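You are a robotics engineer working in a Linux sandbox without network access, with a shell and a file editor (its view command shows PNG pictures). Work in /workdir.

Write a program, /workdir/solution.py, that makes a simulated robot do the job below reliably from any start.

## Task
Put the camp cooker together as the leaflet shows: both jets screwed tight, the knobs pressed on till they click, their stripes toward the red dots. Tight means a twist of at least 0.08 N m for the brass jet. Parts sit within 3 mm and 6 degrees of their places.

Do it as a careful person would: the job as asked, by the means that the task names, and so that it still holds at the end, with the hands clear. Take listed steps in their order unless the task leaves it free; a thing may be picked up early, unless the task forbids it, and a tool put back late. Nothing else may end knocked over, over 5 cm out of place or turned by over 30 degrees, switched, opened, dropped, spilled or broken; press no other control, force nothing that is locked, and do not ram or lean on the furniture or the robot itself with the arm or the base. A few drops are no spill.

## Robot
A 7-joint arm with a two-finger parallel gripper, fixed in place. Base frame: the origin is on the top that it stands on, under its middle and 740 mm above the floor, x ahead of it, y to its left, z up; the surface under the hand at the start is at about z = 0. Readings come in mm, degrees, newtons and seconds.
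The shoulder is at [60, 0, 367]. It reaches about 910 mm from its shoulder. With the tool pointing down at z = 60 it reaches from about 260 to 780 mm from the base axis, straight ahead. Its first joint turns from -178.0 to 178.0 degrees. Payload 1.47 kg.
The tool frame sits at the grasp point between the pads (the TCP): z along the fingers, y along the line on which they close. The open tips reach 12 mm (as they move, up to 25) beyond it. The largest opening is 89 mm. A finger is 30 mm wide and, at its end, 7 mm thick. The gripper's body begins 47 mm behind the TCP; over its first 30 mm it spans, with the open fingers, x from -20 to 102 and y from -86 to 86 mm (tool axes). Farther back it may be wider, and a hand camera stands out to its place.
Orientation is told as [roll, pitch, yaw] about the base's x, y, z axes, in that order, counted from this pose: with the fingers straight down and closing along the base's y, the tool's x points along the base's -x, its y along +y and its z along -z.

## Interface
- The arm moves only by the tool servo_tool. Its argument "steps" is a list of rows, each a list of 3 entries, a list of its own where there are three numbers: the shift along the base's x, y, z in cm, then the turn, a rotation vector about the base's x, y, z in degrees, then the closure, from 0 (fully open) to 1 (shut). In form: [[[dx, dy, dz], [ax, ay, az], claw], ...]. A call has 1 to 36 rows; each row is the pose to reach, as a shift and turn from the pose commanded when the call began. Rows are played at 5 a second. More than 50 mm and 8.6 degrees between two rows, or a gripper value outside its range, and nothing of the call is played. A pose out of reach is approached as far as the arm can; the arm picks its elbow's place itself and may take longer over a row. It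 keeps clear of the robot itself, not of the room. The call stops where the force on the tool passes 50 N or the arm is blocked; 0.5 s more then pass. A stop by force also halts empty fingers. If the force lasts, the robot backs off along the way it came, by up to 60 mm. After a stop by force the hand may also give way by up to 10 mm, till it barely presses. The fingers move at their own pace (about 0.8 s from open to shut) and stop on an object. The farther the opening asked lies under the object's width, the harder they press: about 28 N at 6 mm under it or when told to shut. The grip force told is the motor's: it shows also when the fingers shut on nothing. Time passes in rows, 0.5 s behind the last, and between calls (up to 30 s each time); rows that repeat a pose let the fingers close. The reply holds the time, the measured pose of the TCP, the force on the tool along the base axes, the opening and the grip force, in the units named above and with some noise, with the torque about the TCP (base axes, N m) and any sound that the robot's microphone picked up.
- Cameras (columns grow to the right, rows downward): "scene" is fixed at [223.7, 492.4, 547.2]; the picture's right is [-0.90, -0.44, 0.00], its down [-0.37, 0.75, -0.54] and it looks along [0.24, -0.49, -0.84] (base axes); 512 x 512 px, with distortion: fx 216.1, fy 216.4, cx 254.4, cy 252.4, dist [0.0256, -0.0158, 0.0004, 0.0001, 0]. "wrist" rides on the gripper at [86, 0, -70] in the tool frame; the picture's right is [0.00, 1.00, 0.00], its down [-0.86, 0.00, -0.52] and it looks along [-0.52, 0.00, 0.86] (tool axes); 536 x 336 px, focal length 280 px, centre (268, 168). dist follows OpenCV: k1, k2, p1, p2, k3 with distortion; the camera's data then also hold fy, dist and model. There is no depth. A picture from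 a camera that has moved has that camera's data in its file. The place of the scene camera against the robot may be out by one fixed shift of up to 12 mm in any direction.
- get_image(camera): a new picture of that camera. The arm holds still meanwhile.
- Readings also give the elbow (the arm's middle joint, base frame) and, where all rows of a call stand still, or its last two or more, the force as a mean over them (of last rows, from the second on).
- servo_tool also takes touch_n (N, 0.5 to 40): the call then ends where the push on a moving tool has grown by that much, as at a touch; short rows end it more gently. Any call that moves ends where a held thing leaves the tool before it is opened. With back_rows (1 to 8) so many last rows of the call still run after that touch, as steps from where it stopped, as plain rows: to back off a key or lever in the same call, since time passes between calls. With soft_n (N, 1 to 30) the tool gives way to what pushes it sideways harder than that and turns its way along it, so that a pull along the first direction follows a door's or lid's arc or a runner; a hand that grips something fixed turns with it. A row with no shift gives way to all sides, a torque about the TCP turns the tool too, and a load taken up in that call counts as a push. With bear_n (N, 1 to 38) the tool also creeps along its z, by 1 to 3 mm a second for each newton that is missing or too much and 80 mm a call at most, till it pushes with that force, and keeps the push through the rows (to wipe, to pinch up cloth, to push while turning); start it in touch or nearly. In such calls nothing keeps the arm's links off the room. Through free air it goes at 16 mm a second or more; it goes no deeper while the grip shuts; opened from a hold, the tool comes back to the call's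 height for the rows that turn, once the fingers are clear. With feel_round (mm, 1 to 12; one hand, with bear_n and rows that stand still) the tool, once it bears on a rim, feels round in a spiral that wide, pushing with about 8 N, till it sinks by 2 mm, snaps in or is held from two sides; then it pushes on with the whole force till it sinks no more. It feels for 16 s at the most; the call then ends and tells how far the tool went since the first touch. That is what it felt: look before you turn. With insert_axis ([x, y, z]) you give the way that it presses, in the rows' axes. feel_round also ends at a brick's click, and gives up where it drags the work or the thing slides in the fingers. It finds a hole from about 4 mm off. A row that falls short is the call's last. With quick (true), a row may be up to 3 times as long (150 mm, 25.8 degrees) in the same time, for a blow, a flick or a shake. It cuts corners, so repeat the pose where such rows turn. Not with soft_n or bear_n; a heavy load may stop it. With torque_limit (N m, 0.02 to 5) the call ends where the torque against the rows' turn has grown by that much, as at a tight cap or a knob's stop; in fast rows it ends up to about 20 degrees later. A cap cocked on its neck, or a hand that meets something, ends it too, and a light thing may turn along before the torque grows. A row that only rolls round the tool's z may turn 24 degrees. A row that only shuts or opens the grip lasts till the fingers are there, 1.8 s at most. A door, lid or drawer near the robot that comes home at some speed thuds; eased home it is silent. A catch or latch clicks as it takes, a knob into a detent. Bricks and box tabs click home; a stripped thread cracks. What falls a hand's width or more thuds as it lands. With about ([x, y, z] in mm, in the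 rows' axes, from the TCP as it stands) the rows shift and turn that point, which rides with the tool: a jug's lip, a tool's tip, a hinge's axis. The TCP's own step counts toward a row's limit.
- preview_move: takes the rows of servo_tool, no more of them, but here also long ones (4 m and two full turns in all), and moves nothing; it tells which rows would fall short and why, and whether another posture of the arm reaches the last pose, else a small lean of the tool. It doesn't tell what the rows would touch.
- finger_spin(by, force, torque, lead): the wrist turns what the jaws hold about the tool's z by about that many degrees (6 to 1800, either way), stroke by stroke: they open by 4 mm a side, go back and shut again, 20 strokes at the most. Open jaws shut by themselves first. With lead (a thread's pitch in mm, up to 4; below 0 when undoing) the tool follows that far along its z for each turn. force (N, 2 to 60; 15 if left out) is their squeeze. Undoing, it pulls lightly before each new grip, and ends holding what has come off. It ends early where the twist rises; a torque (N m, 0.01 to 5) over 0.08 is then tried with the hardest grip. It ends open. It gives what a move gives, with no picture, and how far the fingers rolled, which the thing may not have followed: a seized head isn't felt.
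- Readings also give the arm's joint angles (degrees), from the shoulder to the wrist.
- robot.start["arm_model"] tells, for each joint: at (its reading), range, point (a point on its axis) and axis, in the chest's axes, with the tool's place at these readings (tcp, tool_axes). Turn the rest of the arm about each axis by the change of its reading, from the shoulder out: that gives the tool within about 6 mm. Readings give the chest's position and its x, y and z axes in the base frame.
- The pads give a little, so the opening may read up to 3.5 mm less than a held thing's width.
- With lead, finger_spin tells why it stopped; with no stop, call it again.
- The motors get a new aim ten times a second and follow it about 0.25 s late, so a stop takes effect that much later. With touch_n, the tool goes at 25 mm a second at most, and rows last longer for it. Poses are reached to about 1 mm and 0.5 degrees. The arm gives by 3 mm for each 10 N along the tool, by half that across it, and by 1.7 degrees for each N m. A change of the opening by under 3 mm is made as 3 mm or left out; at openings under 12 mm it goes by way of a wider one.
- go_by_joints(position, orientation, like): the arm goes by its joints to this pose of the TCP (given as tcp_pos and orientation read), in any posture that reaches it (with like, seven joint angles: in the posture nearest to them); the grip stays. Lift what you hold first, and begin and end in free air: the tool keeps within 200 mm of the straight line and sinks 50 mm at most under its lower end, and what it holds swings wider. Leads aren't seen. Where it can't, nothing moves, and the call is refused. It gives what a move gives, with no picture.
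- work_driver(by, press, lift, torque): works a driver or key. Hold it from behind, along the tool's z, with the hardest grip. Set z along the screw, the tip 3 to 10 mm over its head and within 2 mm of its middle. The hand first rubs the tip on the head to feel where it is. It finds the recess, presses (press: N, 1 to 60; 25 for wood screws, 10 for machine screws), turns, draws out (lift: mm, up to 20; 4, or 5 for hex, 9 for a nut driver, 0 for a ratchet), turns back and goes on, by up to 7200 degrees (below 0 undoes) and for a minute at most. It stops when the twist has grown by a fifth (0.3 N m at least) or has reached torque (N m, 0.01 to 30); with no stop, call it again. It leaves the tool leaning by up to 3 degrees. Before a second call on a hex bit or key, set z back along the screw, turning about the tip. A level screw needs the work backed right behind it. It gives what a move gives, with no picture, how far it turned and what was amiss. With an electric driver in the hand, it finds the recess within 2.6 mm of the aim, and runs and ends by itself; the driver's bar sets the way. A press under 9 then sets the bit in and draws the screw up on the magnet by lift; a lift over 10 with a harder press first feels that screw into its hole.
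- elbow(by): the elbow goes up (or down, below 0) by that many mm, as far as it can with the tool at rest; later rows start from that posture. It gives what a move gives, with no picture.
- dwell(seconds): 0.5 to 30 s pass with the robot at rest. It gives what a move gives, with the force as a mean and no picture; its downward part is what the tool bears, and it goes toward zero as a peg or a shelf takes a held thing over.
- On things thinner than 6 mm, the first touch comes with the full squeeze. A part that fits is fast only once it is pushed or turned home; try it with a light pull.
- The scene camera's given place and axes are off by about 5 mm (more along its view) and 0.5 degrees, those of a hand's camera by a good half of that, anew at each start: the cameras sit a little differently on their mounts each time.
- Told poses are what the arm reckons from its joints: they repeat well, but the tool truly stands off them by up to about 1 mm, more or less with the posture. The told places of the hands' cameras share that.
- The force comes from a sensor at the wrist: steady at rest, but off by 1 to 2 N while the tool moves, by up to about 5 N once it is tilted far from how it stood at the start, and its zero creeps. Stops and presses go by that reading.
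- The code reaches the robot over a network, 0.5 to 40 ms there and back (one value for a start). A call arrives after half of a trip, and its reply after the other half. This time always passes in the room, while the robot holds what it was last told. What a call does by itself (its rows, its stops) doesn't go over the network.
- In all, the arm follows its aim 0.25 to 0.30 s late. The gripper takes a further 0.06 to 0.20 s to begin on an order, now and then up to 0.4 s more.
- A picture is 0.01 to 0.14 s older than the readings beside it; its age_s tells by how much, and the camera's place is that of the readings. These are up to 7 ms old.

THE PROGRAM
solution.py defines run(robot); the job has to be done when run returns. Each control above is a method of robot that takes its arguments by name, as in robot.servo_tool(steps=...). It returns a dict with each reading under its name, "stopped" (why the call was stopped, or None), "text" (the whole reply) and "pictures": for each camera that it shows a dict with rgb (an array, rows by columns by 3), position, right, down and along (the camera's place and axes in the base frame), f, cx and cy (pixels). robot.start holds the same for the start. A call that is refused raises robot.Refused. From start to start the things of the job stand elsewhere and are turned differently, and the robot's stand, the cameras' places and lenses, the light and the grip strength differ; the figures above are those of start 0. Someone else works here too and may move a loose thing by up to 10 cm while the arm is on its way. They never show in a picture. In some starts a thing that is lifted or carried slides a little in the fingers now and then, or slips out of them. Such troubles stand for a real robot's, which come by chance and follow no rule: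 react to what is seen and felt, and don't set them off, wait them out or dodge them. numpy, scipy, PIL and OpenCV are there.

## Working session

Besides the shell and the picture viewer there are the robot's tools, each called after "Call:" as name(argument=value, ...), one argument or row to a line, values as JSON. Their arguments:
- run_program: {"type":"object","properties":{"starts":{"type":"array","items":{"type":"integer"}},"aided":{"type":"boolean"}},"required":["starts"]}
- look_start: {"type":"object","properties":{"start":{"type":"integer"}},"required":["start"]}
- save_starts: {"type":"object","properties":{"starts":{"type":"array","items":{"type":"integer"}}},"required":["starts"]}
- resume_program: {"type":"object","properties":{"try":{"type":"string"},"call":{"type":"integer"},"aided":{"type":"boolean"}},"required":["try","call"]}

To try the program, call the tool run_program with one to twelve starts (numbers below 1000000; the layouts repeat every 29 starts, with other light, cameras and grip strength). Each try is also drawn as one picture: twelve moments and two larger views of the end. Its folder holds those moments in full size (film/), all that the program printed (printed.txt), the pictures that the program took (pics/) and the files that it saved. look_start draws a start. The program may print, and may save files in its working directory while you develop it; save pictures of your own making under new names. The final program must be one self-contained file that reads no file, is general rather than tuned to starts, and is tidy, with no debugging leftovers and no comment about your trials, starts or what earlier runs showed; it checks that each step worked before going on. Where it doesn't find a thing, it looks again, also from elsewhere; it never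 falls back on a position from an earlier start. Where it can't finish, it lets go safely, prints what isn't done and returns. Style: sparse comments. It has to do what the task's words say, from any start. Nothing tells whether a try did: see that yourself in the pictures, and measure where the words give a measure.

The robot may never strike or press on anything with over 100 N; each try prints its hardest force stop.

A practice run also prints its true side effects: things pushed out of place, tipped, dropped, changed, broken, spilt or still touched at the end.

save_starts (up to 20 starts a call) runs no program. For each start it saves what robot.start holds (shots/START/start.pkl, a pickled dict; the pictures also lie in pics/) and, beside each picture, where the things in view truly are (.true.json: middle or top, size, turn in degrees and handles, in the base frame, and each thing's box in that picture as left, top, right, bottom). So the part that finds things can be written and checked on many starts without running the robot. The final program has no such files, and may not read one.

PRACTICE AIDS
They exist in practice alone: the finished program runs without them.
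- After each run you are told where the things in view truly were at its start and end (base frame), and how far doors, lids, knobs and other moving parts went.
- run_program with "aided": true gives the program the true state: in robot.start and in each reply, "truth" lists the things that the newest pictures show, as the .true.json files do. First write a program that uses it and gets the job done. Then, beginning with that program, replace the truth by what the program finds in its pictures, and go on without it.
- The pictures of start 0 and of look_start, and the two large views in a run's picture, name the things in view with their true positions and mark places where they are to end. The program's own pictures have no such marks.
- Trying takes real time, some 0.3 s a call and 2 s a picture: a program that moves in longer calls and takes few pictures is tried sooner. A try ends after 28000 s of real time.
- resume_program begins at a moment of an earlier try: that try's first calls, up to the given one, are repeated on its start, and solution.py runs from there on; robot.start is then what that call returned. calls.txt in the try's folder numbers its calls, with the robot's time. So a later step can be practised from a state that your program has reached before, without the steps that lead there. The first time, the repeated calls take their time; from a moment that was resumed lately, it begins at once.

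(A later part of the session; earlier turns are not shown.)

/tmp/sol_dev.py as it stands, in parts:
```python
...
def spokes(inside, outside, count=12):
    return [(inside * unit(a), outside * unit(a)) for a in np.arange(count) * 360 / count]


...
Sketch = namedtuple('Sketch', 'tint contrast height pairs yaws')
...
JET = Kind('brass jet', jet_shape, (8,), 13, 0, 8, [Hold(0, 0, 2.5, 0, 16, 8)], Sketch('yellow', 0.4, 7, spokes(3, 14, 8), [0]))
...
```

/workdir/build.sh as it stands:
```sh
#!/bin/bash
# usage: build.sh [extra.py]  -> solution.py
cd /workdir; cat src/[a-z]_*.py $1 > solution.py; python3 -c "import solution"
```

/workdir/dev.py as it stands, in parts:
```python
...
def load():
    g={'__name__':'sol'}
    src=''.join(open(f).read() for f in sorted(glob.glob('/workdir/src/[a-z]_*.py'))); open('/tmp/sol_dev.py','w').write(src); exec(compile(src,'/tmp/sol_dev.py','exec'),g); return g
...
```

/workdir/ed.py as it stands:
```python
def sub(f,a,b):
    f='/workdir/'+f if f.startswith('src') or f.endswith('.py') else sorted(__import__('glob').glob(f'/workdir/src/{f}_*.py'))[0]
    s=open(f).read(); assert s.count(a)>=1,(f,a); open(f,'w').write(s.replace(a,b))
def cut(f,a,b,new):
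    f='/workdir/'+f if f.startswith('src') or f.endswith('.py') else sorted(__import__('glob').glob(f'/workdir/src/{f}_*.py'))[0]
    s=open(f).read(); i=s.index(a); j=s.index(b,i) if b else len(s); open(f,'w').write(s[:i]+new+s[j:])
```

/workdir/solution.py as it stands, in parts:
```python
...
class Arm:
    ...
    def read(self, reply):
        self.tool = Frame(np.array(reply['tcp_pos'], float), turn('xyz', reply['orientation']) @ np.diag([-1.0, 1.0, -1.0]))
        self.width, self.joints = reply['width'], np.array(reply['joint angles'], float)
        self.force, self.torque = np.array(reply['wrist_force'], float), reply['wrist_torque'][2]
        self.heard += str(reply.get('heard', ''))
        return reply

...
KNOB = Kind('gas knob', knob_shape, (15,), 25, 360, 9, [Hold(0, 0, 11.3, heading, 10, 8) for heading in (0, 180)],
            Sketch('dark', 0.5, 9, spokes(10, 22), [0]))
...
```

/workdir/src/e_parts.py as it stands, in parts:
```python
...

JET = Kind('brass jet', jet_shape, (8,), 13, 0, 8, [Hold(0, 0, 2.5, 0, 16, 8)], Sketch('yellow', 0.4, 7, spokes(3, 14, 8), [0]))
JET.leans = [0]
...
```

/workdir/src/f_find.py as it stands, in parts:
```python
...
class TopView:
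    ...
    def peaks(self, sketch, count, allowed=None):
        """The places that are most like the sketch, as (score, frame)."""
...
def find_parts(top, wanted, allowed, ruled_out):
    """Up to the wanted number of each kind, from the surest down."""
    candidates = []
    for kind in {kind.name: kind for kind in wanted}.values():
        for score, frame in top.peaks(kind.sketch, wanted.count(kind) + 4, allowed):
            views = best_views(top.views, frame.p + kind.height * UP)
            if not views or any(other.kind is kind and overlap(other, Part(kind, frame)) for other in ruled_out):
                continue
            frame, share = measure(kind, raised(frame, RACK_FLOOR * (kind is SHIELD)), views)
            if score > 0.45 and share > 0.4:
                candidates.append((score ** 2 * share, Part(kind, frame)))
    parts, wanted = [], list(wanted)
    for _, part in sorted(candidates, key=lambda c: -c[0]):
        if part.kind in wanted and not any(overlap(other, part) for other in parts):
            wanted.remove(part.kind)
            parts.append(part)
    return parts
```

```bash
cd /workdir && ./py <<'E'
import pickle,numpy as np
R=pickle.load(open('cand3_0.pkl','rb'))+pickle.load(open('cand3_1.pkl','rb'))
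print(sorted((round(o[1],2),round(o[2],2),d[5:-1]) for d,r in R for o in r[1] if o[4])[:6])
from ed import *
sub('src/f_find.py',"top.peaks(kind.sketch, wanted.count(kind) + 4, allowed)","top.peaks(kind.sketch, 70 if kind is JET else wanted.count(kind) + 4, allowed)")
sub('src/f_find.py',"(score ** 2 * share, Part","(score * share ** 2, Part")
sub('e',"Sketch('yellow', 0.4, 7, spokes(3, 14, 8), [0])","Sketch('yellow', 0.4, 7, spokes(4, 13), [0])")
E
sed -n 90,130p runs/098_start52/log.txt | cut -c1-170; grep -n -B1 -A12 "not gripped" runs/098_start79/log.txt | cut -c1-160; grep -n "SURVEY" -A2 runs/098_start84/log.txt | cut -c1-150
```

```text
[(0.46, np.float64(1.0), '098_start52'), (0.67, np.float64(0.97), '080_start117'), (0.69, np.float64(1.0), '098_start52'), (0.71, np.float64(1.0), '081_start117'), (0.77, np.float64(0.97), '070_start68'), (0.78, np.float64(0.92), '070_start68')]
[485 #111 1107s]   rest (array([ 404.7, -289.3,   26.6]), 0)
[490 #111 1118s]     touch [ 0.2  0.4 24. ] [ 2.   3.4 -0.8] w 42.8
[504 #115 1146s] SEEK small burner ring 1.30 [ 425.6 -285.7   23.9] tilt 82 [(array([ 424., -285.,   22.]), 90)]
[504 #115 1146s] REGRIP cost 6 [ 435.4 -293.9   39.2] tw -1 15 -> -50.0 0
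[512 #115 1172s]   rest (array([ 381.7, -270. ,   40. ]), 0)
[517 #115 1182s]     touch [ 0.3 -0.1  7.8] [ 2.   3.2 -0.9] w 44.0
[534 #119 1212s] SEEK small burner ring 1.96 [ 375.1 -266.2   17. ] tilt 1 [(array([ 375., -266.,   17.]), 0)]
[534 #119 1212s] SMALL BURNER RING [ 375. -266.] cost 0 lean 0  r412 b-40 t3 r271 b4 t-2
[539 #120 1227s]     again [ 0.1  0.3 -0. ] 0.0
[544 #121 1233s]     grip [ 0.6 -0.4  0. ] [ 0. -0. -0.] 0.63
[545 #121 1234s]     width 43.1
[550 #122 1242s]     check_load [-0.   0.8 -0.4] [0. 0. 0.] 0.67
[550 #122 1242s]     check_load [ 0.  -0.   1.7] [-0. -0.  0.] 0.33
[550 #122 1242s]     check_load [-0.  -0.1 -3.4] [-0. -0. -0.] 0.30
[550 #122 1242s]     check_case [-0.9 -0.1  0.1] [ 0. -0. -0.] 0.75
[552 #122 1248s]     touch [0.  0.3 5.6] [0.2 0.4 0.2] w 43.1
[556 #123 1251s]     looks_seated [-0.3 -0.8 -0. ] [-0.  0.  0.] 0.84
[556 #123 1251s] LARGE BURNER CAP [ 184.4 -274.3] cost 0 lean 0  r301 b-65 t-4 r321 b34 t-2
[561 #124 1258s]     again [-0.3 -0.2 -0. ] 0.0
[566 #125 1264s]     grip [ 0.5  0.  -0. ] [-0.  0.  0.] 0.50
[567 #125 1265s]     width 57.7
[575 #126 1281s]     check_load [-0.   0.1  0.1] [-0.  0. -0.] 0.81
[575 #126 1281s]     check_load [ 0.   0.1 -4.9] [-0. -0. -0.] 0.81
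[575 #126 1281s]     check_load [ 0.  -1.1 -2.2] [ 0. -0.  0.] 0.13
[575 #126 1281s]     check_case [0.6 0.4 0.6] [ 0. -0.  0.] 0.73
[577 #126 1286s]     touch [0.  0.1 6.6] [0.  0.3 0.5] w 57.7
[581 #127 1289s]     looks_seated [ 0.1  0.3 -0. ] [-0.  0. -0.] 0.90
[581 #127 1289s] SMALL BURNER CAP [ 264.6 -402.6] cost 0 lean 0  r451 b-63 t3 r271 b4 t-2
[587 #128 1298s]     again [-0.4 -0.9 -0. ] -0.0
[592 #129 1304s]     grip [ 0.1 -0.4 -0. ] [ 0. -0. -0.] 0.47
[593 #129 1305s]     width 47.7
[596 #130 1313s]     check_load [-0.  -0.2  0.5] [0. 0. 0.] 0.69
[596 #130 1313s]     check_load [ 0.  -0.1 -4.5] [ 0. -0. -0.] 0.69
[596 #130 1313s]     check_load [-0.   0.2  2.4] [-0.  0. -0.] 0.09
[596 #130 1313s]     check_case [-0.5 -0.3  0.2] [ 0. -0. -0.] 0.76
[598 #130 1318s]     touch [0.4 0.8 6.7] [0.2 0.2 0.4] w 47.7
[602 #131 1321s]     looks_seated [0.1 0.1 0. ] [-0.  0.  0.] 0.88
[602 #131 1321s] PAN SUPPORT [116.8 352.8] cost 0 lean 0  r357 b80 t-7 r321 b34 t-32
[610 #132 1332s]     again [ 0.1  0.7 -0. ] 0.2
[615 #133 1338s]     grip [-0.3  0.1  0. ] [ 0.  -0.   0.4] 0.46
[616 #133 1340s]     width 36.9
3-[64 #15 99s]     again [0.3 0.2 0. ] -0.0
4:[68 #15 104s] TROUBLE the brass jet was not gripped
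5-[104 #23 160s] SEEK brass jet 1.93 [ 239.  -200.1    6.7] tilt 1 [(array([ 239., -200.,    7.]), 0)]
6-[104 #23 160s] BRASS JET [ 166.8 -313.3] cost 2 lean 0  r330 b-71 t-8 r238 b24 t3
7-[111 #24 174s]     again [0.4 0.2 0. ] 0.0
8-[116 #25 180s]     grip [-0.3  0.1 -0. ] [0. 0. 0.] 0.45
9-[117 #25 181s]     width 15.5
10-[125 #26 196s]     check_load [-0.  -0.   0.5] [ 0.  0. -0.] 1.00
11-[125 #26 196s]     check_load [ 0.  -0.  -4.5] [ 0. -0. -0.] 1.00
12-[125 #26 196s]     check_load [ 0.  -0.2 -0.7] [ 0. -0. -0.] 0.21
13-[125 #26 196s]     check_case [0.4 0.1 0.2] [-0.  0.  0.] 0.96
14-[127 #26 202s]     felt [-0.3  0.   4.1]
15-[130 #26 252s] spin [277.0, 98.9, 99.5] None 720.0 6 [-0.07, 0.03, -0.01] 24.5
16-[133 #26 309s] spin [277.1, 98.4, 99.1] the twist at the wrist rose to the torque asked for 701.0 7 [0.0, 0.07, 0.0] 24.5
1:[52 #14 68s] SURVEY 15 of 16 [308.1  41.6   0. ] -91.9 [ 2.7 -1.4 -0.6  0.2  0.   0.2 -0.   0.1 -0. ] [536.  16.   0.]
2-[52 #14 68s] BRASS JET [ 435.8 -303.9] cost 2 lean 0  r483 b-38 t-1 r286 b25 t3
3-[57 #15 95s]     again [-0.3 -0.3  0. ] -0.0
```

```bash
cd /workdir; grep -n "70 if kind\|share \*\* 2" src/f_find.py; grep -n "spokes(4, 13)" src/e_parts.py; ./py <<'E'
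import pickle,numpy as np,json
d,out=pickle.load(open('cand/098_start84.pkl','rb'))
for n,score,share,p,p0,ex in out:
    if n=='gas knob' or np.hypot(p[0]-205,p[1]+423)<40: print(n,'%.2f %.2f'%(score,share),np.round(p[:2]))
s=list(json.load(open('runs/098_start84/snap.json')).values())[0]
print([(n,np.round(f[0][:2]).tolist()) for n,f in s['loose']])
E
grep -h SURVEY runs/0[6-9]*/log.txt | grep -v "16 of 16" | cut -c1-60; grep -l "SURVEY 1[0-5] of 16" runs/0[6-9]*/log.txt
```

```text
112:        for score, frame in top.peaks(kind.sketch, 70 if kind is JET else wanted.count(kind) + 4, allowed):
118:                candidates.append((score * share ** 2, Part(kind, frame)))
96:JET = Kind('brass jet', jet_shape, (8,), 13, 0, 8, [Hold(0, 0, 2.5, 0, 16, 8)], Sketch('yellow', 0.4, 7, spokes(4, 13), [0]))
gas knob 1.00 0.95 [464. 162.]
gas knob 1.00 0.31 [ 606. -294.]
gas knob 1.00 0.37 [ 273. -324.]
gas knob 0.90 0.24 [408. 415.]
gas knob 0.89 0.20 [442. 342.]
gas knob 0.89 0.23 [459. 396.]
gas knob 0.87 0.96 [ 205. -422.]
gas knob 0.82 0.16 [ 72. 239.]
[('small burner cap', [200.0, -339.0]), ('drip dish', [459.0, -208.0]), ('drip dish', [79.0, 433.0]), ('brass jet', [260.0, -184.0]), ('brass jet', [436.0, -304.0]), ('gas knob', [464.0, 162.0]), ('large burner cap', [173.0, -252.0]), ('large burner ring', [599.0, -296.0]), ('small burner ring', [286.0, -322.0]), ('pan support', [116.0, 289.0]), ('pan support', [442.0, -398.0]), ('wind shield', [469.0, 362.0]), ('wind shield', [429.0, 375.0]), ('wind shield', [389.0, 388.0]), ('wind shield', [507.0, 351.0])]
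[395 #77 850s] SURVEY 2 of 2 [338.7 -19.4   0. ] -101.9 [ 0.
[435 #81 941s] SURVEY 1 of 1 [285.   33.1  -0.2] -94.6 [ 3.7
[55 #14 552s] SURVEY 12 of 12 [275.6 117.4   0. ] -98.4 [ 0.
[93 #25 619s] SURVEY 11 of 12 [275.6 117.4   0. ] -98.4 [ 0.
[314 #61 700s] SURVEY 7 of 8 [300.7 164.8   0.3] -89.0 [-1.2
[413 #90 847s] SURVEY 7 of 7 [300.7 165.4   0.2] -89.1 [-1.2
[459 #101 915s] SURVEY 7 of 7 [300.7 165.4   0.2] -89.1 [-1.
[494 #112 969s] SURVEY 7 of 7 [300.7 165.4   0.2] -89.1 [-1.
[227 #43 496s] SURVEY 14 of 14 [172.3 308.4   0. ] -43.0 [ 2
[441 #27 941s] SURVEY 3 of 3 [284.8  65.6   0.4] -90.4 [-1. 
[479 #38 994s] SURVEY 3 of 3 [284.8  65.6   0.4] -90.4 [-1. 
[593 #133 1436s] SURVEY 3 of 4 [309.7 161.2  -0.2] -86.3 [ 0
[434 #75 898s] SURVEY 2 of 4 [279.6  17.2   0.1] -82.6 [ 0.4
[593 #103 1242s] SURVEY 2 of 2 [304.9 108.7  -0.6] -90.7 [ 4
[52 #14 71s] SURVEY 15 of 16 [308.   41.2   0. ] -91.9 [-1. 
[52 #14 68s] SURVEY 15 of 16 [308.1  41.6   0. ] -91.9 [ 2.7
runs/097_start55/log.txt
runs/098_start84/log.txt
```

```bash
cd /workdir && ./py <<'E'
from ed import *
sub('src/f_find.py',"70 if kind is JET else wanted.count(kind) + 4","{JET: 70, KNOB: 12}.get(kind, wanted.count(kind) + 4)")
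sub('src/f_find.py',"if score > 0.45 and share > 0.4:","if score > 0.45 - 0.1 * (share > 0.9) and share > 0.4:")
E
./build.sh; python3 - <<'E'
import ast,re,collections
s=open('/workdir/solution.py').read(); t=ast.parse(s)
names=[n.name for n in ast.walk(t) if isinstance(n,(ast.FunctionDef,ast.ClassDef))]+[x.id for n in t.body if isinstance(n,ast.Assign) for tt in n.targets for x in ast.walk(tt) if isinstance(x,ast.Name)]+[a.asname or a.name for n in t.body if isinstance(n,(ast.Import,ast.ImportFrom)) for a in n.names]
print('unused',[n for n in set(names) if len(re.findall(r'\b'+n+r'\b',s))<2])
for f in ast.walk(t):
    if isinstance(f,ast.FunctionDef):
        st={x.id for x in ast.walk(f) if isinstance(x,ast.Name) and isinstance(x.ctx,ast.Store)}|{a.arg for a in f.args.args}; ld={x.id for x in ast.walk(f) if isinstance(x,ast.Name) and isinstance(x.ctx,ast.Load)}
        if st-ld-{'_','self'}: print(f.name,st-ld-{'_','self'})
print(len(s.split('\n')),max(map(len,s.split('\n'))),[l for l in s.split('\n') if 'print' in l or 'open(' in l or 'truth' in l])
E
cat src/d_case.py; sed -n 60,95p src/c_shapes.py
```

```text
unused ['__mul__', 'run']
open_fingers {'eye'}
case_shape {'eye'}
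dish_shape {'eye'}
no_marks {'eye'}
1989 144 ["                print('Trying again:', trouble)", "        print('Not done:', ', '.join(kind.name for kind, _ in job.todo), f'({trouble})' if trouble else '')"]


DECK, BURNER_Y, SPINDLE_Y, DOT_Y = 55.3, 9.1, -85.0, -62.0
SIDES = (-80.0, 80.0)
SLOTS = ((-159.9, 5.1, 90.0), (-75.9, 91.0, 0.0), (75.9, 91.0, 0.0), (159.9, 5.1, 90.0))
SLOT_TOP, RACK_FLOOR = 73.1, 6.0
CORNERS = ((41, 41), (-41, 41), (-41, -41), (41, -41))


def case_edges():
    rows = [stroke((-160, -104.4, DECK), (160, -104.4, DECK), (0, -1, 0), 24, -1)]
    for x in SIDES:
        rows += [circle(2.9, DECK, 12, 1, (x, DOT_Y)), circle(8, DECK, 16, 1, (x, SPINDLE_Y)),
                 polygon([(x - 30.6, -90.75), (x - 21.2, -90.75), (x - 25.9, -76)], DECK, [3, 4, 4], 1),
                 polygon([(x + 23.3, -89.8), (x + 28.5, -89.8), (x + 25.9, -81.5)], DECK, [2, 3, 3], 1)]
        rows += [circle(5.1, 63.1, 10, 1, (x + dx, BURNER_Y + dy)) for dx, dy in CORNERS]
    for x, y, yaw in SLOTS:
        rows.append(moved(rectangle(0, 0, 71, 2.9, SLOT_TOP, [16, 2], 1), upright(x, y, 0, yaw)))
    return np.vstack(rows)


CASE_EDGES = case_edges()


def case_shape(eye):
    return CASE_EDGES


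def marks(view):
    """The spots of a picture that are redder or bluer than their surroundings, as places on the deck."""
    logs = np.log(view.rgb + 8)
    red, green, blue = (logs - cv2.medianBlur((logs * 35).astype(np.uint8), 21) / 35).transpose(2, 0, 1)
    spots = []
    for tint in (red - np.maximum(green, blue), blue - red):
        _, _, stats, centres = cv2.connectedComponentsWithStats(((tint > 0.25) * view.free).astype(np.uint8))
        places = view.on_plane(centres[1:], DECK)
        area = stats[1:, 4] * (np.linalg.norm(places - view.camera.p, axis=1) / view.f) ** 2
        spots.append(places[(stats[1:, 4] >= 2) & (area > 5) & (area < 200)])
    return spots


def case_guesses(view):
    """Frames that fit a red dot with a blue flame mark at the right distance."""
    (dots, flames), flame = marks(view), np.array([-25.9, -85.8 - DOT_Y, 0])
    for dot in dots[:100]:
        for way in flames - dot:
            if abs(np.linalg.norm(way) - np.linalg.norm(flame)) < 3.5:
                yaw = np.degrees(np.arctan2(way[1], way[0]) - np.arctan2(flame[1], flame[0]))
                yield from (upright(*(dot - turn('z', yaw) @ [x, DOT_Y, 0])[:2], 0, yaw) for x in SIDES)


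def find_case(views, guesses=()):
    """The best fit of the cooker in any of the views, and the share of its edges that show."""
    best = None, 0.0
    for view in views:
        for guess in (*guesses, *case_guesses(view)):
            frame, _ = fit(case_shape, guess, [view], (10, 10, 4, 0.3, 0.3, 5), (10, 8, 6, 4, 3, 2, 1.5))
            merit = (np.abs(match(view, case_shape, frame, 1.5)[1]) < 0.9).sum() / len(CASE_EDGES)
            if merit > best[1]:
                best = frame, merit
    return best


def solid(pieces, count=32):
    """The silhouette, from any side, of a part made of convex pieces that are given by their corners."""
    def shape(eye):
        sight = -eye / np.linalg.norm(eye)
        across = np.linalg.svd(sight[None])[2][1]
        plane = np.column_stack([across, np.cross(sight, across)])

        def flat(points):
            return (1000 * (points - eye) @ plane / ((points - eye) @ sight)[:, None]).astype(np.float32)

        hulls, rows = [piece[cv2.convexHull(flat(piece), returnPoints=False)[:, 0]] for piece in pieces], []
        for hull in hulls:
            ways = np.roll(hull, -1, 0) - hull
            ends = np.cumsum([0, *np.linalg.norm(ways @ plane, axis=1)])
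            share, index = np.modf(np.interp(np.linspace(0, ends[-1], count, endpoint=False), ends, np.arange(len(ends))))
            along = ways[index.astype(int)]
            points = hull[index.astype(int)] + share[:, None] * along
            outward = np.cross(along, points - eye)
            hidden = np.zeros(count, bool)
            for other in (flat(other) for other in hulls if other is not hull):
                hidden |= [cv2.pointPolygonTest(other, point, False) > 0 for point in flat(points).tolist()]
            rows.append(np.column_stack([points, *(v / np.linalg.norm(v, axis=1, keepdims=True) for v in (outward, along)),
                                         np.zeros(count)])[~hidden])
        return np.vstack(rows)
    return shape


def open_fingers(eye):
    return np.vstack([rows for s in (-1, 1) for rows in (
        stroke((-11, s * 44.3, 10.45), (12, s * 44.3, 10.45), UP, 10, 1),
        stroke((-13.8, s * 44.3, 7), (-13.8, s * 44.3, -24), (-1, 0, 0), 10, 1),
        stroke((15, s * 47.5, 10.65), (15, s * 51, 10.65), UP, 6, 1),
        stroke((15, s * 51.9, 9), (15, s * 51.9, -3), (0, s, 0), 6, 1),
        stroke((15, s * 53, -10), (15, s * 53, -28), (0, s, 0), 6, 1))])
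```

Call:
run_program(
  starts=[131,132,133,134,135,136,137,138,139,140],
)

```text
start 131: the program ran to its end; ended at 1225 s after 617 calls; force stops 0; side effects: none; picture: runs/099_start131/film.png
truly, at the start (base frame, mm): cooker case middle [267.0, -3.0, 39.0], turned -94.0 degrees; drip dish middle [135.0, 457.0, 7.0], turned -9.0 degrees; large burner ring middle [339.0, -389.0, 17.0], turned 84.0 degrees; large burner cap middle [209.0, -401.0, 8.0], turned 179.0 degrees; pan support middle [137.0, 262.0, 31.0], turned -17.0 degrees; drip dish middle [370.0, -291.0, 7.0], turned -81.0 degrees; small burner ring middle [83.0, -467.0, 17.0], turned 169.0 degrees; small burner cap middle [228.0, -290.0, 8.0], turned 23.0 degrees; pan support middle [458.0, -413.0, 31.0], turned -96.0 degrees; wind shield middle [291.0, 283.0, 49.0], turned -98.0 degrees; wind shield middle [332.0, 277.0, 49.0], turned -98.0 degrees; wind shield middle [374.0, 271.0, 49.0], turned -98.0 degrees; wind shield middle [415.0, 266.0, 49.0], turned -98.0 degrees; brass jet middle [195.0, -225.0, 7.0], turned -41.0 degrees; gas knob middle [10.0, -226.0, 13.0], turned -66.0 degrees; brass jet middle [108.0, -245.0, 7.0], turned 6.0 degrees
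truly, at the end (base frame, mm): cooker case middle [266.0, -3.0, 39.0], turned -94.0 degrees; drip dish middle [274.0, -76.0, 62.0], turned -114.0 degrees; large burner ring middle [284.0, 83.0, 74.0], turned 147.0 degrees; large burner cap middle [285.0, 83.0, 93.0], turned -95.0 degrees; pan support middle [283.0, 83.0, 86.0], turned -94.0 degrees; drip dish middle [283.0, 83.0, 62.0], turned -24.0 degrees; small burner ring middle [273.0, -77.0, 74.0], turned -125.0 degrees; small burner cap middle [273.0, -77.0, 93.0], turned 60.0 degrees; pan support middle [274.0, -76.0, 86.0], turned -94.0 degrees; wind shield middle [285.0, 163.0, 98.0], turned 176.0 degrees; wind shield middle [356.0, -78.0, 98.0], turned 86.0 degrees; wind shield middle [264.0, -155.0, 98.0], turned 176.0 degrees; wind shield middle [365.0, 74.0, 98.0], turned -94.0 degrees; gas knob middle [180.0, -71.0, 70.0], turned -94.0 degrees; gas knob middle [190.0, 89.0, 70.0], turned -94.0 degrees; cooker leaflet middle [610.0, -50.0, 133.0], turned -86.0 degrees
Trying again: the brass jet was not gripped
Trying again: stopped in row 5: the held thing left the tool; the commanded pose is now the measured one

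start 132: the program ran to its end; ended at 1021 s after 486 calls; force stops 0; side effects: none; picture: runs/099_start132/film.png
truly, at the start (base frame, mm): cooker case middle [282.0, 58.0, 39.0], turned -91.0 degrees; drip dish middle [236.0, 507.0, 7.0], turned -90.0 degrees; large burner ring middle [247.0, -275.0, 17.0], turned -121.0 degrees; large burner cap middle [135.0, -291.0, 8.0], turned -18.0 degrees; pan support middle [135.0, 381.0, 31.0], turned 58.0 degrees; drip dish middle [421.0, -254.0, 7.0], turned -84.0 degrees; small burner ring middle [499.0, -111.0, 17.0], turned 76.0 degrees; small burner cap middle [238.0, -193.0, 8.0], turned -176.0 degrees; pan support middle [515.0, -391.0, 31.0], turned 21.0 degrees; wind shield middle [360.0, 366.0, 49.0], turned -101.0 degrees; wind shield middle [401.0, 357.0, 49.0], turned -101.0 degrees; wind shield middle [443.0, 349.0, 49.0], turned -101.0 degrees; wind shield middle [484.0, 341.0, 49.0], turned -101.0 degrees; brass jet middle [319.0, -201.0, 7.0], turned -173.0 degrees; gas knob middle [349.0, -394.0, 13.0], turned -85.0 degrees; brass jet middle [515.0, -262.0, 7.0], turned -62.0 degrees
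truly, at the end (base frame, mm): cooker case middle [282.0, 58.0, 39.0], turned -91.0 degrees; drip dish middle [293.0, -14.0, 62.0], turned -160.0 degrees; large burner ring middle [294.0, 146.0, 74.0], turned -32.0 degrees; large burner cap middle [295.0, 146.0, 93.0], turned 91.0 degrees; pan support middle [295.0, 146.0, 86.0], turned -1.0 degrees; drip dish middle [295.0, 145.0, 62.0], turned -36.0 degrees; small burner ring middle [293.0, -15.0, 74.0], turned 85.0 degrees; small burner cap middle [293.0, -15.0, 93.0], turned -126.0 degrees; pan support middle [293.0, -15.0, 86.0], turned 89.0 degrees; wind shield middle [291.0, 227.0, 98.0], turned 179.0 degrees; wind shield middle [288.0, -92.0, 98.0], turned 179.0 degrees; wind shield middle [374.0, -12.0, 98.0], turned 90.0 degrees; wind shield middle [378.0, 141.0, 98.0], turned -91.0 degrees; gas knob middle [200.0, 146.0, 70.0], turned -91.0 degrees; gas knob middle [199.0, -14.0, 70.0], turned -91.0 degrees; cooker leaflet middle [658.0, 48.0, 133.0], turned -88.0 degrees

start 133: the program ran to its end; ended at 1083 s after 533 calls; force stops 0; side effects: none; picture: runs/099_start133/film.png
truly, at the start (base frame, mm): cooker case middle [370.0, 92.0, 39.0], turned -83.0 degrees; drip dish middle [-16.0, 459.0, 7.0], turned 116.0 degrees; large burner ring middle [280.0, -230.0, 17.0], turned 5.0 degrees; large burner cap middle [147.0, -298.0, 8.0], turned -85.0 degrees; pan support middle [159.0, 262.0, 31.0], turned 73.0 degrees; drip dish middle [410.0, -167.0, 7.0], turned -88.0 degrees; small burner ring middle [537.0, -189.0, 17.0], turned 83.0 degrees; small burner cap middle [180.0, -201.0, 8.0], turned -43.0 degrees; pan support middle [450.0, -290.0, 31.0], turned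 -90.0 degrees; wind shield middle [384.0, 436.0, 49.0], turned -110.0 degrees; wind shield middle [423.0, 421.0, 49.0], turned -110.0 degrees; wind shield middle [462.0, 407.0, 49.0], turned -110.0 degrees; wind shield middle [502.0, 392.0, 49.0], turned -110.0 degrees; gas knob middle [190.0, -71.0, 13.0], turned -35.0 degrees; brass jet middle [536.0, -303.0, 7.0], turned 17.0 degrees; gas knob middle [269.0, -379.0, 13.0], turned -25.0 degrees
truly, at the end (base frame, mm): cooker case middle [369.0, 92.0, 39.0], turned -83.0 degrees; drip dish middle [392.0, 21.0, 62.0], turned 24.0 degrees; large burner ring middle [370.0, 179.0, 74.0], turned 82.0 degrees; large burner cap middle [370.0, 179.0, 93.0], turned 12.0 degrees; pan support middle [370.0, 179.0, 86.0], turned 8.0 degrees; drip dish middle [370.0, 179.0, 62.0], turned -42.0 degrees; small burner ring middle [390.0, 21.0, 74.0], turned -160.0 degrees; small burner cap middle [391.0, 21.0, 93.0], turned 24.0 degrees; pan support middle [390.0, 20.0, 86.0], turned -83.0 degrees; wind shield middle [355.0, 257.0, 98.0], turned -173.0 degrees; wind shield middle [454.0, 186.0, 98.0], turned -83.0 degrees; wind shield middle [470.0, 35.0, 98.0], turned 97.0 degrees; wind shield middle [397.0, -59.0, 98.0], turned -172.0 degrees; gas knob middle [298.0, 9.0, 70.0], turned -82.0 degrees; gas knob middle [277.0, 167.0, 70.0], turned -82.0 degrees; cooker leaflet middle [617.0, 91.0, 133.0], turned -92.0 degrees

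start 134: the program ran to its end; ended at 1191 s after 582 calls; force stops 0; side effects: none; picture: runs/099_start134/film.png
truly, at the start (base frame, mm): cooker case middle [363.0, 155.0, 39.0], turned -89.0 degrees; drip dish middle [74.0, 474.0, 7.0], turned -146.0 degrees; large burner ring middle [170.0, -142.0, 17.0], turned 61.0 degrees; large burner cap middle [245.0, -230.0, 8.0], turned -75.0 degrees; pan support middle [113.0, 333.0, 31.0], turned 107.0 degrees; drip dish middle [385.0, -91.0, 7.0], turned -89.0 degrees; small burner ring middle [468.0, -315.0, 17.0], turned 18.0 degrees; small burner cap middle [356.0, -301.0, 8.0], turned 62.0 degrees; pan support middle [559.0, -194.0, 31.0], turned 88.0 degrees; wind shield middle [397.0, 444.0, 49.0], turned -70.0 degrees; wind shield middle [436.0, 458.0, 49.0], turned -70.0 degrees; wind shield middle [476.0, 473.0, 49.0], turned -70.0 degrees; wind shield middle [515.0, 487.0, 49.0], turned -70.0 degrees; brass jet middle [195.0, -327.0, 7.0], turned 44.0 degrees; gas knob middle [293.0, -108.0, 13.0], turned 141.0 degrees; brass jet middle [211.0, -39.0, 7.0], turned 174.0 degrees
truly, at the end (base frame, mm): cooker case middle [363.0, 155.0, 39.0], turned -89.0 degrees; drip dish middle [376.0, 82.0, 62.0], turned 145.0 degrees; large burner ring middle [373.0, 241.0, 74.0], turned 152.0 degrees; large burner cap middle [373.0, 242.0, 93.0], turned 15.0 degrees; pan support middle [377.0, 83.0, 86.0], turned 1.0 degrees; drip dish middle [373.0, 242.0, 62.0], turned -58.0 degrees; small burner ring middle [376.0, 82.0, 74.0], turned 68.0 degrees; small burner cap middle [377.0, 82.0, 93.0], turned 123.0 degrees; pan support middle [373.0, 242.0, 86.0], turned 92.0 degrees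; wind shield middle [458.0, 89.0, 98.0], turned -88.0 degrees; wind shield middle [373.0, 3.0, 98.0], turned -179.0 degrees; wind shield middle [454.0, 240.0, 98.0], turned -89.0 degrees; wind shield middle [366.0, 322.0, 98.0], turned -178.0 degrees; gas knob middle [279.0, 240.0, 70.0], turned -88.0 degrees; gas knob middle [283.0, 80.0, 70.0], turned -89.0 degrees; cooker leaflet middle [644.0, 149.0, 133.0], turned -96.0 degrees
Trying again: stopped in row 11: the held thing left the tool; the commanded pose is now the measured one
Trying again: stopped in row 6: the held thing left the tool; the commanded pose is now the measured one

start 135: the program ran to its end; ended at 1033 s after 492 calls; force stops 0; side effects: none; picture: runs/099_start135/film.png
truly, at the start (base frame, mm): cooker case middle [287.0, 73.0, 39.0], turned -93.0 degrees; drip dish middle [130.0, 483.0, 7.0], turned -146.0 degrees; large burner ring middle [411.0, -468.0, 17.0], turned -173.0 degrees; large burner cap middle [193.0, -394.0, 8.0], turned 100.0 degrees; pan support middle [187.0, 347.0, 31.0], turned 174.0 degrees; drip dish middle [422.0, -206.0, 7.0], turned -81.0 degrees; small burner ring middle [475.0, -74.0, 17.0], turned 114.0 degrees; small burner cap middle [325.0, -256.0, 8.0], turned -88.0 degrees; pan support middle [557.0, -304.0, 31.0], turned -146.0 degrees; wind shield middle [377.0, 384.0, 49.0], turned -79.0 degrees; wind shield middle [419.0, 392.0, 49.0], turned -79.0 degrees; wind shield middle [460.0, 399.0, 49.0], turned -79.0 degrees; wind shield middle [501.0, 407.0, 49.0], turned -79.0 degrees; gas knob middle [313.0, -381.0, 13.0], turned -86.0 degrees; gas knob middle [515.0, -178.0, 13.0], turned 71.0 degrees; shield rack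 middle [438.0, 395.0, 13.0], turned -79.0 degrees
truly, at the end (base frame, mm): cooker case middle [286.0, 73.0, 39.0], turned -93.0 degrees; drip dish middle [303.0, 159.0, 62.0], turned 141.0 degrees; large burner ring middle [303.0, 160.0, 74.0], turned -86.0 degrees; large burner cap middle [303.0, 160.0, 93.0], turned -153.0 degrees; pan support middle [303.0, 160.0, 86.0], turned 87.0 degrees; drip dish middle [294.0, 0.0, 62.0], turned -54.0 degrees; small burner ring middle [294.0, -1.0, 74.0], turned 121.0 degrees; small burner cap middle [294.0, 0.0, 93.0], turned -51.0 degrees; pan support middle [294.0, 0.0, 86.0], turned -93.0 degrees; wind shield middle [383.0, 150.0, 98.0], turned -93.0 degrees; wind shield middle [376.0, 0.0, 98.0], turned -93.0 degrees; wind shield middle [286.0, -78.0, 98.0], turned 177.0 degrees; wind shield middle [303.0, 239.0, 98.0], turned 177.0 degrees; gas knob middle [209.0, 165.0, 70.0], turned -93.0 degrees; gas knob middle [200.0, 5.0, 70.0], turned -93.0 degrees; cooker leaflet middle [658.0, -12.0, 133.0], turned -88.0 degrees

start 136: the program ran to its end; ended at 1017 s after 489 calls; force stops 0; side effects: none; picture: runs/099_start136/film.png
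truly, at the start (base frame, mm): cooker case middle [308.0, 155.0, 39.0], turned -86.0 degrees; drip dish middle [101.0, 658.0, 7.0], turned 102.0 degrees; large burner ring middle [304.0, -303.0, 17.0], turned 5.0 degrees; large burner cap middle [100.0, -232.0, 8.0], turned 135.0 degrees; pan support middle [85.0, 319.0, 31.0], turned 106.0 degrees; drip dish middle [416.0, -128.0, 7.0], turned -88.0 degrees; small burner ring middle [317.0, -85.0, 17.0], turned 17.0 degrees; small burner cap middle [239.0, -110.0, 8.0], turned -94.0 degrees; pan support middle [535.0, -245.0, 31.0], turned 84.0 degrees; wind shield middle [287.0, 444.0, 49.0], turned -73.0 degrees; wind shield middle [327.0, 456.0, 49.0], turned -73.0 degrees; wind shield middle [367.0, 468.0, 49.0], turned -73.0 degrees; wind shield middle [407.0, 481.0, 49.0], turned -73.0 degrees; gas knob middle [473.0, 57.0, 13.0], turned -70.0 degrees; brass jet middle [407.0, -56.0, 7.0], turned 16.0 degrees; gas knob middle [440.0, -225.0, 13.0], turned -97.0 degrees
truly, at the end (base frame, mm): cooker case middle [308.0, 155.0, 39.0], turned -86.0 degrees; drip dish middle [314.0, 243.0, 62.0], turned 37.0 degrees; large burner ring middle [315.0, 242.0, 74.0], turned 99.0 degrees; large burner cap middle [315.0, 242.0, 93.0], turned -101.0 degrees; pan support middle [325.0, 83.0, 86.0], turned 4.0 degrees; drip dish middle [326.0, 82.0, 62.0], turned -54.0 degrees; small burner ring middle [326.0, 83.0, 74.0], turned 51.0 degrees; small burner cap middle [325.0, 83.0, 93.0], turned -49.0 degrees; pan support middle [314.0, 243.0, 86.0], turned 94.0 degrees; wind shield middle [304.0, 321.0, 98.0], turned -176.0 degrees; wind shield middle [396.0, 245.0, 98.0], turned -86.0 degrees; wind shield middle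 [408.0, 92.0, 98.0], turned -86.0 degrees; wind shield middle [326.0, 3.0, 98.0], turned -176.0 degrees; gas knob middle [231.0, 76.0, 70.0], turned -86.0 degrees; gas knob middle [220.0, 236.0, 70.0], turned -86.0 degrees; cooker leaflet middle [634.0, 112.0, 133.0], turned -84.0 degrees

start 137: the program ran to its end; ended at 1403 s after 676 calls; force stops 0; side effects: none; picture: runs/099_start137/film.png
truly, at the start (base frame, mm): cooker case middle [277.0, 11.0, 39.0], turned -82.0 degrees; drip dish middle [155.0, 438.0, 7.0], turned -163.0 degrees; large burner ring middle [511.0, -293.0, 17.0], turned -131.0 degrees; large burner cap middle [108.0, -525.0, 8.0], turned -120.0 degrees; pan support middle [180.0, 285.0, 31.0], turned 6.0 degrees; drip dish middle [405.0, -268.0, 7.0], turned -91.0 degrees; small burner ring middle [235.0, -317.0, 17.0], turned -100.0 degrees; small burner cap middle [143.0, -256.0, 8.0], turned -67.0 degrees; pan support middle [316.0, -451.0, 31.0], turned -115.0 degrees; wind shield middle [292.0, 324.0, 49.0], turned -91.0 degrees; wind shield middle [334.0, 324.0, 49.0], turned -91.0 degrees; wind shield middle [376.0, 323.0, 49.0], turned -91.0 degrees; wind shield middle [418.0, 323.0, 49.0], turned -91.0 degrees; brass jet middle [329.0, -231.0, 7.0], turned -40.0 degrees; gas knob middle [106.0, -393.0, 13.0], turned -99.0 degrees; brass jet middle [167.0, -313.0, 7.0], turned -105.0 degrees
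truly, at the end (base frame, mm): cooker case middle [276.0, 11.0, 39.0], turned -82.0 degrees; drip dish middle [276.0, 99.0, 62.0], turned 144.0 degrees; large burner ring middle [276.0, 99.0, 74.0], turned 132.0 degrees; large burner cap middle [277.0, 98.0, 93.0], turned -12.0 degrees; pan support middle [276.0, 99.0, 86.0], turned -82.0 degrees; drip dish middle [299.0, -60.0, 62.0], turned -63.0 degrees; small burner ring middle [298.0, -59.0, 74.0], turned -54.0 degrees; small burner cap middle [298.0, -60.0, 93.0], turned -9.0 degrees; pan support middle [299.0, -60.0, 86.0], turned -82.0 degrees; wind shield middle [358.0, 107.0, 98.0], turned -82.0 degrees; wind shield middle [379.0, -44.0, 98.0], turned 98.0 degrees; wind shield middle [306.0, -140.0, 98.0], turned -172.0 degrees; wind shield middle [262.0, 178.0, 98.0], turned -172.0 degrees; gas knob middle [183.0, 86.0, 70.0], turned -82.0 degrees; gas knob middle [205.0, -73.0, 70.0], turned -82.0 degrees; cooker leaflet middle [568.0, 11.0, 133.0], turned -92.0 degrees
Trying again: the brass jet was not gripped
Trying again: stopped in row 6: the held thing left the tool; the commanded pose is now the measured one
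Trying again: stopped in row 4: the held thing left the tool; the commanded pose is now the measured one
Trying again: stopped in row 11: the held thing left the tool; the commanded pose is now the measured one

start 138: the program ran to its end; ended at 1137 s after 564 calls; force stops 0; side effects: none; picture: runs/099_start138/film.png
truly, at the start (base frame, mm): cooker case middle [303.0, 101.0, 39.0], turned -91.0 degrees; drip dish middle [34.0, 481.0, 7.0], turned 95.0 degrees; large burner ring middle [211.0, -236.0, 17.0], turned 104.0 degrees; large burner cap middle [61.0, -356.0, 8.0], turned -17.0 degrees; pan support middle [104.0, 295.0, 31.0], turned -66.0 degrees; drip dish middle [352.0, -154.0, 7.0], turned -105.0 degrees; small burner ring middle [324.0, -262.0, 17.0], turned 158.0 degrees; small burner cap middle [239.0, -153.0, 8.0], turned -156.0 degrees; pan support middle [518.0, -384.0, 31.0], turned 107.0 degrees; wind shield middle [309.0, 459.0, 49.0], turned -99.0 degrees; wind shield middle [350.0, 452.0, 49.0], turned -99.0 degrees; wind shield middle [391.0, 445.0, 49.0], turned -99.0 degrees; wind shield middle [433.0, 439.0, 49.0], turned -99.0 degrees; brass jet middle [105.0, -422.0, 7.0], turned 65.0 degrees; gas knob middle [453.0, -147.0, 13.0], turned -143.0 degrees; brass jet middle [303.0, -337.0, 7.0], turned 6.0 degrees
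truly, at the end (base frame, mm): cooker case middle [302.0, 101.0, 39.0], turned -91.0 degrees; drip dish middle [316.0, 189.0, 62.0], turned 12.0 degrees; large burner ring middle [315.0, 188.0, 74.0], turned -157.0 degrees; large burner cap middle [315.0, 188.0, 93.0], turned 112.0 degrees; pan support middle [315.0, 188.0, 86.0], turned 180.0 degrees; drip dish middle [313.0, 28.0, 62.0], turned -67.0 degrees; small burner ring middle [313.0, 28.0, 74.0], turned -152.0 degrees; small burner cap middle [313.0, 28.0, 93.0], turned -107.0 degrees; pan support middle [313.0, 28.0, 86.0], turned 179.0 degrees; wind shield middle [396.0, 32.0, 98.0], turned -91.0 degrees; wind shield middle [308.0, -52.0, 98.0], turned 179.0 degrees; wind shield middle [311.0, 270.0, 98.0], turned 179.0 degrees; wind shield middle [396.0, 183.0, 98.0], turned -91.0 degrees; gas knob middle [221.0, 189.0, 70.0], turned -91.0 degrees; gas knob middle [219.0, 29.0, 70.0], turned -90.0 degrees; cooker leaflet middle [612.0, 94.0, 133.0], turned -93.0 degrees
Trying again: the pan support was not gripped

start 139: the program ran to its end; ended at 1287 s after 703 calls; force stops 0; side effects: none; picture: runs/099_start139/film.png
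truly, at the start (base frame, mm): cooker case middle [317.0, 93.0, 39.0], turned -89.0 degrees; drip dish middle [152.0, 572.0, 7.0], turned -15.0 degrees; large burner ring middle [383.0, -308.0, 17.0], turned 139.0 degrees; large burner cap middle [184.0, -275.0, 8.0], turned 80.0 degrees; pan support middle [116.0, 354.0, 31.0], turned 163.0 degrees; drip dish middle [502.0, -185.0, 7.0], turned 151.0 degrees; small burner ring middle [374.0, -132.0, 17.0], turned 1.0 degrees; small burner cap middle [264.0, -403.0, 8.0], turned 89.0 degrees; pan support middle [546.0, -346.0, 31.0], turned -12.0 degrees; wind shield middle [250.0, 424.0, 49.0], turned -124.0 degrees; wind shield middle [285.0, 401.0, 49.0], turned -124.0 degrees; wind shield middle [320.0, 377.0, 49.0], turned -124.0 degrees; wind shield middle [355.0, 354.0, 49.0], turned -124.0 degrees; brass jet middle [21.0, -204.0, 7.0], turned -170.0 degrees; gas knob middle [291.0, -205.0, 13.0], turned 35.0 degrees; brass jet middle [261.0, -115.0, 7.0], turned -165.0 degrees
truly, at the end (base frame, mm): cooker case middle [316.0, 93.0, 39.0], turned -89.0 degrees; drip dish middle [152.0, 572.0, 7.0], turned -15.0 degrees; large burner ring middle [383.0, -308.0, 17.0], turned 139.0 degrees; large burner cap middle [184.0, -275.0, 8.0], turned 80.0 degrees; pan support middle [116.0, 354.0, 31.0], turned 163.0 degrees; drip dish middle [502.0, -185.0, 7.0], turned 151.0 degrees; small burner ring middle [374.0, -132.0, 17.0], turned 1.0 degrees; small burner cap middle [264.0, -403.0, 8.0], turned 89.0 degrees; pan support middle [546.0, -346.0, 31.0], turned -12.0 degrees; wind shield middle [250.0, 424.0, 49.0], turned -124.0 degrees; wind shield middle [285.0, 401.0, 49.0], turned -124.0 degrees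; wind shield middle [320.0, 377.0, 49.0], turned -124.0 degrees; wind shield middle [355.0, 354.0, 49.0], turned -124.0 degrees; brass jet middle [33.0, -154.0, 7.0], turned -166.0 degrees; gas knob middle [291.0, -205.0, 13.0], turned 35.0 degrees; gas knob middle [518.0, -39.0, 13.0], turned -13.0 degrees
Trying again: the brass jet was not gripped
Not done: brass jet, drip dish, drip dish, large burner ring, small burner ring, large burner cap, small burner cap, pan support, pan support, gas knob, gas knob, wind shield, wind shield, wind shield, wind shield

start 140: the program ran to its end; ended at 1038 s after 512 calls; force stops 0; side effects: none; picture: runs/099_start140/film.png
truly, at the start (base frame, mm): cooker case middle [175.0, 301.0, 39.0], turned -43.0 degrees; drip dish middle [-253.0, 417.0, 7.0], turned -132.0 degrees; large burner ring middle [597.0, 333.0, 17.0], turned -40.0 degrees; large burner cap middle [429.0, -17.0, 8.0], turned 39.0 degrees; pan support middle [-122.0, 473.0, 31.0], turned 18.0 degrees; drip dish middle [403.0, 156.0, 7.0], turned 27.0 degrees; small burner ring middle [574.0, 21.0, 17.0], turned -39.0 degrees; small burner cap middle [431.0, -155.0, 8.0], turned 76.0 degrees; pan support middle [514.0, 275.0, 31.0], turned 27.0 degrees; wind shield middle [-7.0, 577.0, 49.0], turned -19.0 degrees; wind shield middle [7.0, 617.0, 49.0], turned -19.0 degrees; wind shield middle [21.0, 656.0, 49.0], turned -19.0 degrees; wind shield middle [34.0, 696.0, 49.0], turned -19.0 degrees; gas knob middle [356.0, 61.0, 13.0], turned -91.0 degrees; gas knob middle [597.0, 201.0, 13.0], turned -18.0 degrees
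truly, at the end (base frame, mm): cooker case middle [175.0, 301.0, 39.0], turned -43.0 degrees; drip dish middle [237.0, 260.0, 62.0], turned 148.0 degrees; large burner ring middle [119.0, 370.0, 74.0], turned 0.0 degrees; large burner cap middle [120.0, 370.0, 93.0], turned 119.0 degrees; pan support middle [120.0, 370.0, 86.0], turned -43.0 degrees; drip dish middle [120.0, 370.0, 62.0], turned 67.0 degrees; small burner ring middle [237.0, 260.0, 74.0], turned 10.0 degrees; small burner cap middle [237.0, 261.0, 93.0], turned 156.0 degrees; pan support middle [237.0, 260.0, 86.0], turned 46.0 degrees; wind shield middle [59.0, 420.0, 98.0], turned -133.0 degrees; wind shield middle [178.0, 427.0, 98.0], turned -43.0 degrees; wind shield middle [289.0, 322.0, 98.0], turned -43.0 degrees; wind shield middle [291.0, 203.0, 98.0], turned -133.0 degrees; gas knob middle [55.0, 301.0, 70.0], turned -43.0 degrees; gas knob middle [172.0, 192.0, 70.0], turned -43.0 degrees; cooker leaflet middle [348.0, 519.0, 133.0], turned -49.0 degrees
```

```bash
cd /workdir && cp -r src src_bak8; cat runs/099_start139/calls.txt | sed -n 85,190p | cut -c1-150; ls runs/099_start139/pics | grep -c wrist.png
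```

```text
85 242.1 s servo_tool
86 243.5 s servo_tool
87 247.0 s servo_tool
88 249.4 s servo_tool
89 251.2 s go_by_joints
90 252.0 s servo_tool
91 254.3 s servo_tool
92 256.4 s go_by_joints
93 257.2 s servo_tool
94 259.3 s servo_tool
95 260.3 s go_by_joints
96 261.0 s servo_tool
97 261.1 s get_image
98 262.5 s servo_tool
99 264.4 s servo_tool
100 265.6 s servo_tool
101 266.3 s servo_tool
102 267.4 s servo_tool
103 268.8 s servo_tool
104 270.3 s servo_tool
105 273.6 s servo_tool
106 274.7 s go_by_joints
107 275.4 s servo_tool
108 278.0 s servo_tool
109 278.9 s go_by_joints
110 279.6 s servo_tool
111 279.7 s get_image
112 283.0 s servo_tool
113 285.1 s servo_tool
114 286.2 s go_by_joints
115 286.9 s servo_tool
116 286.9 s get_image
117 289.8 s servo_tool
118 290.8 s go_by_joints
119 291.5 s servo_tool
120 291.6 s get_image
121 294.4 s servo_tool
122 295.4 s go_by_joints
123 296.1 s servo_tool
124 298.9 s servo_tool
125 299.9 s go_by_joints
126 300.6 s servo_tool
127 300.7 s get_image
128 305.6 s servo_tool
129 305.6 s get_image
130 308.8 s servo_tool
131 311.7 s servo_tool
132 312.6 s go_by_joints
133 313.4 s servo_tool
134 313.4 s get_image
135 316.4 s servo_tool
136 317.4 s go_by_joints
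137 318.1 s servo_tool
138 318.1 s get_image
139 321.1 s servo_tool
140 322.0 s go_by_joints
141 322.8 s servo_tool
142 325.8 s servo_tool
143 326.7 s go_by_joints
144 327.5 s servo_tool
145 327.5 s get_image
146 335.3 s servo_tool
147 337.4 s servo_tool
148 337.4 s get_image
149 340.7 s servo_tool
150 341.7 s go_by_joints
151 342.4 s servo_tool
152 344.8 s servo_tool
153 346.0 s go_by_joints
154 346.7 s servo_tool
155 346.7 s get_image
156 349.8 s servo_tool
157 350.9 s go_by_joints
158 351.6 s servo_tool
159 351.7 s get_image
160 354.6 s servo_tool
161 355.7 s go_by_joints
162 356.4 s servo_tool
163 359.1 s servo_tool
164 360.2 s go_by_joints
165 361.0 s servo_tool
166 361.0 s get_image
167 367.2 s servo_tool
168 368.1 s go_by_joints
169 368.9 s servo_tool
170 372.0 s servo_tool
171 373.0 s go_by_joints
172 373.7 s servo_tool
173 377.1 s servo_tool
174 381.9 s servo_tool
175 386.7 s servo_tool
176 388.2 s servo_tool
177 389.8 s servo_tool
178 394.4 s servo_tool
179 398.7 s servo_tool
180 399.7 s go_by_joints
181 400.4 s servo_tool
182 400.4 s get_image
183 403.6 s servo_tool
184 405.9 s servo_tool
185 407.0 s go_by_joints
186 407.7 s servo_tool
187 407.8 s get_image
188 410.6 s servo_tool
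189 411.6 s go_by_joints
190 412.3 s servo_tool
123
```

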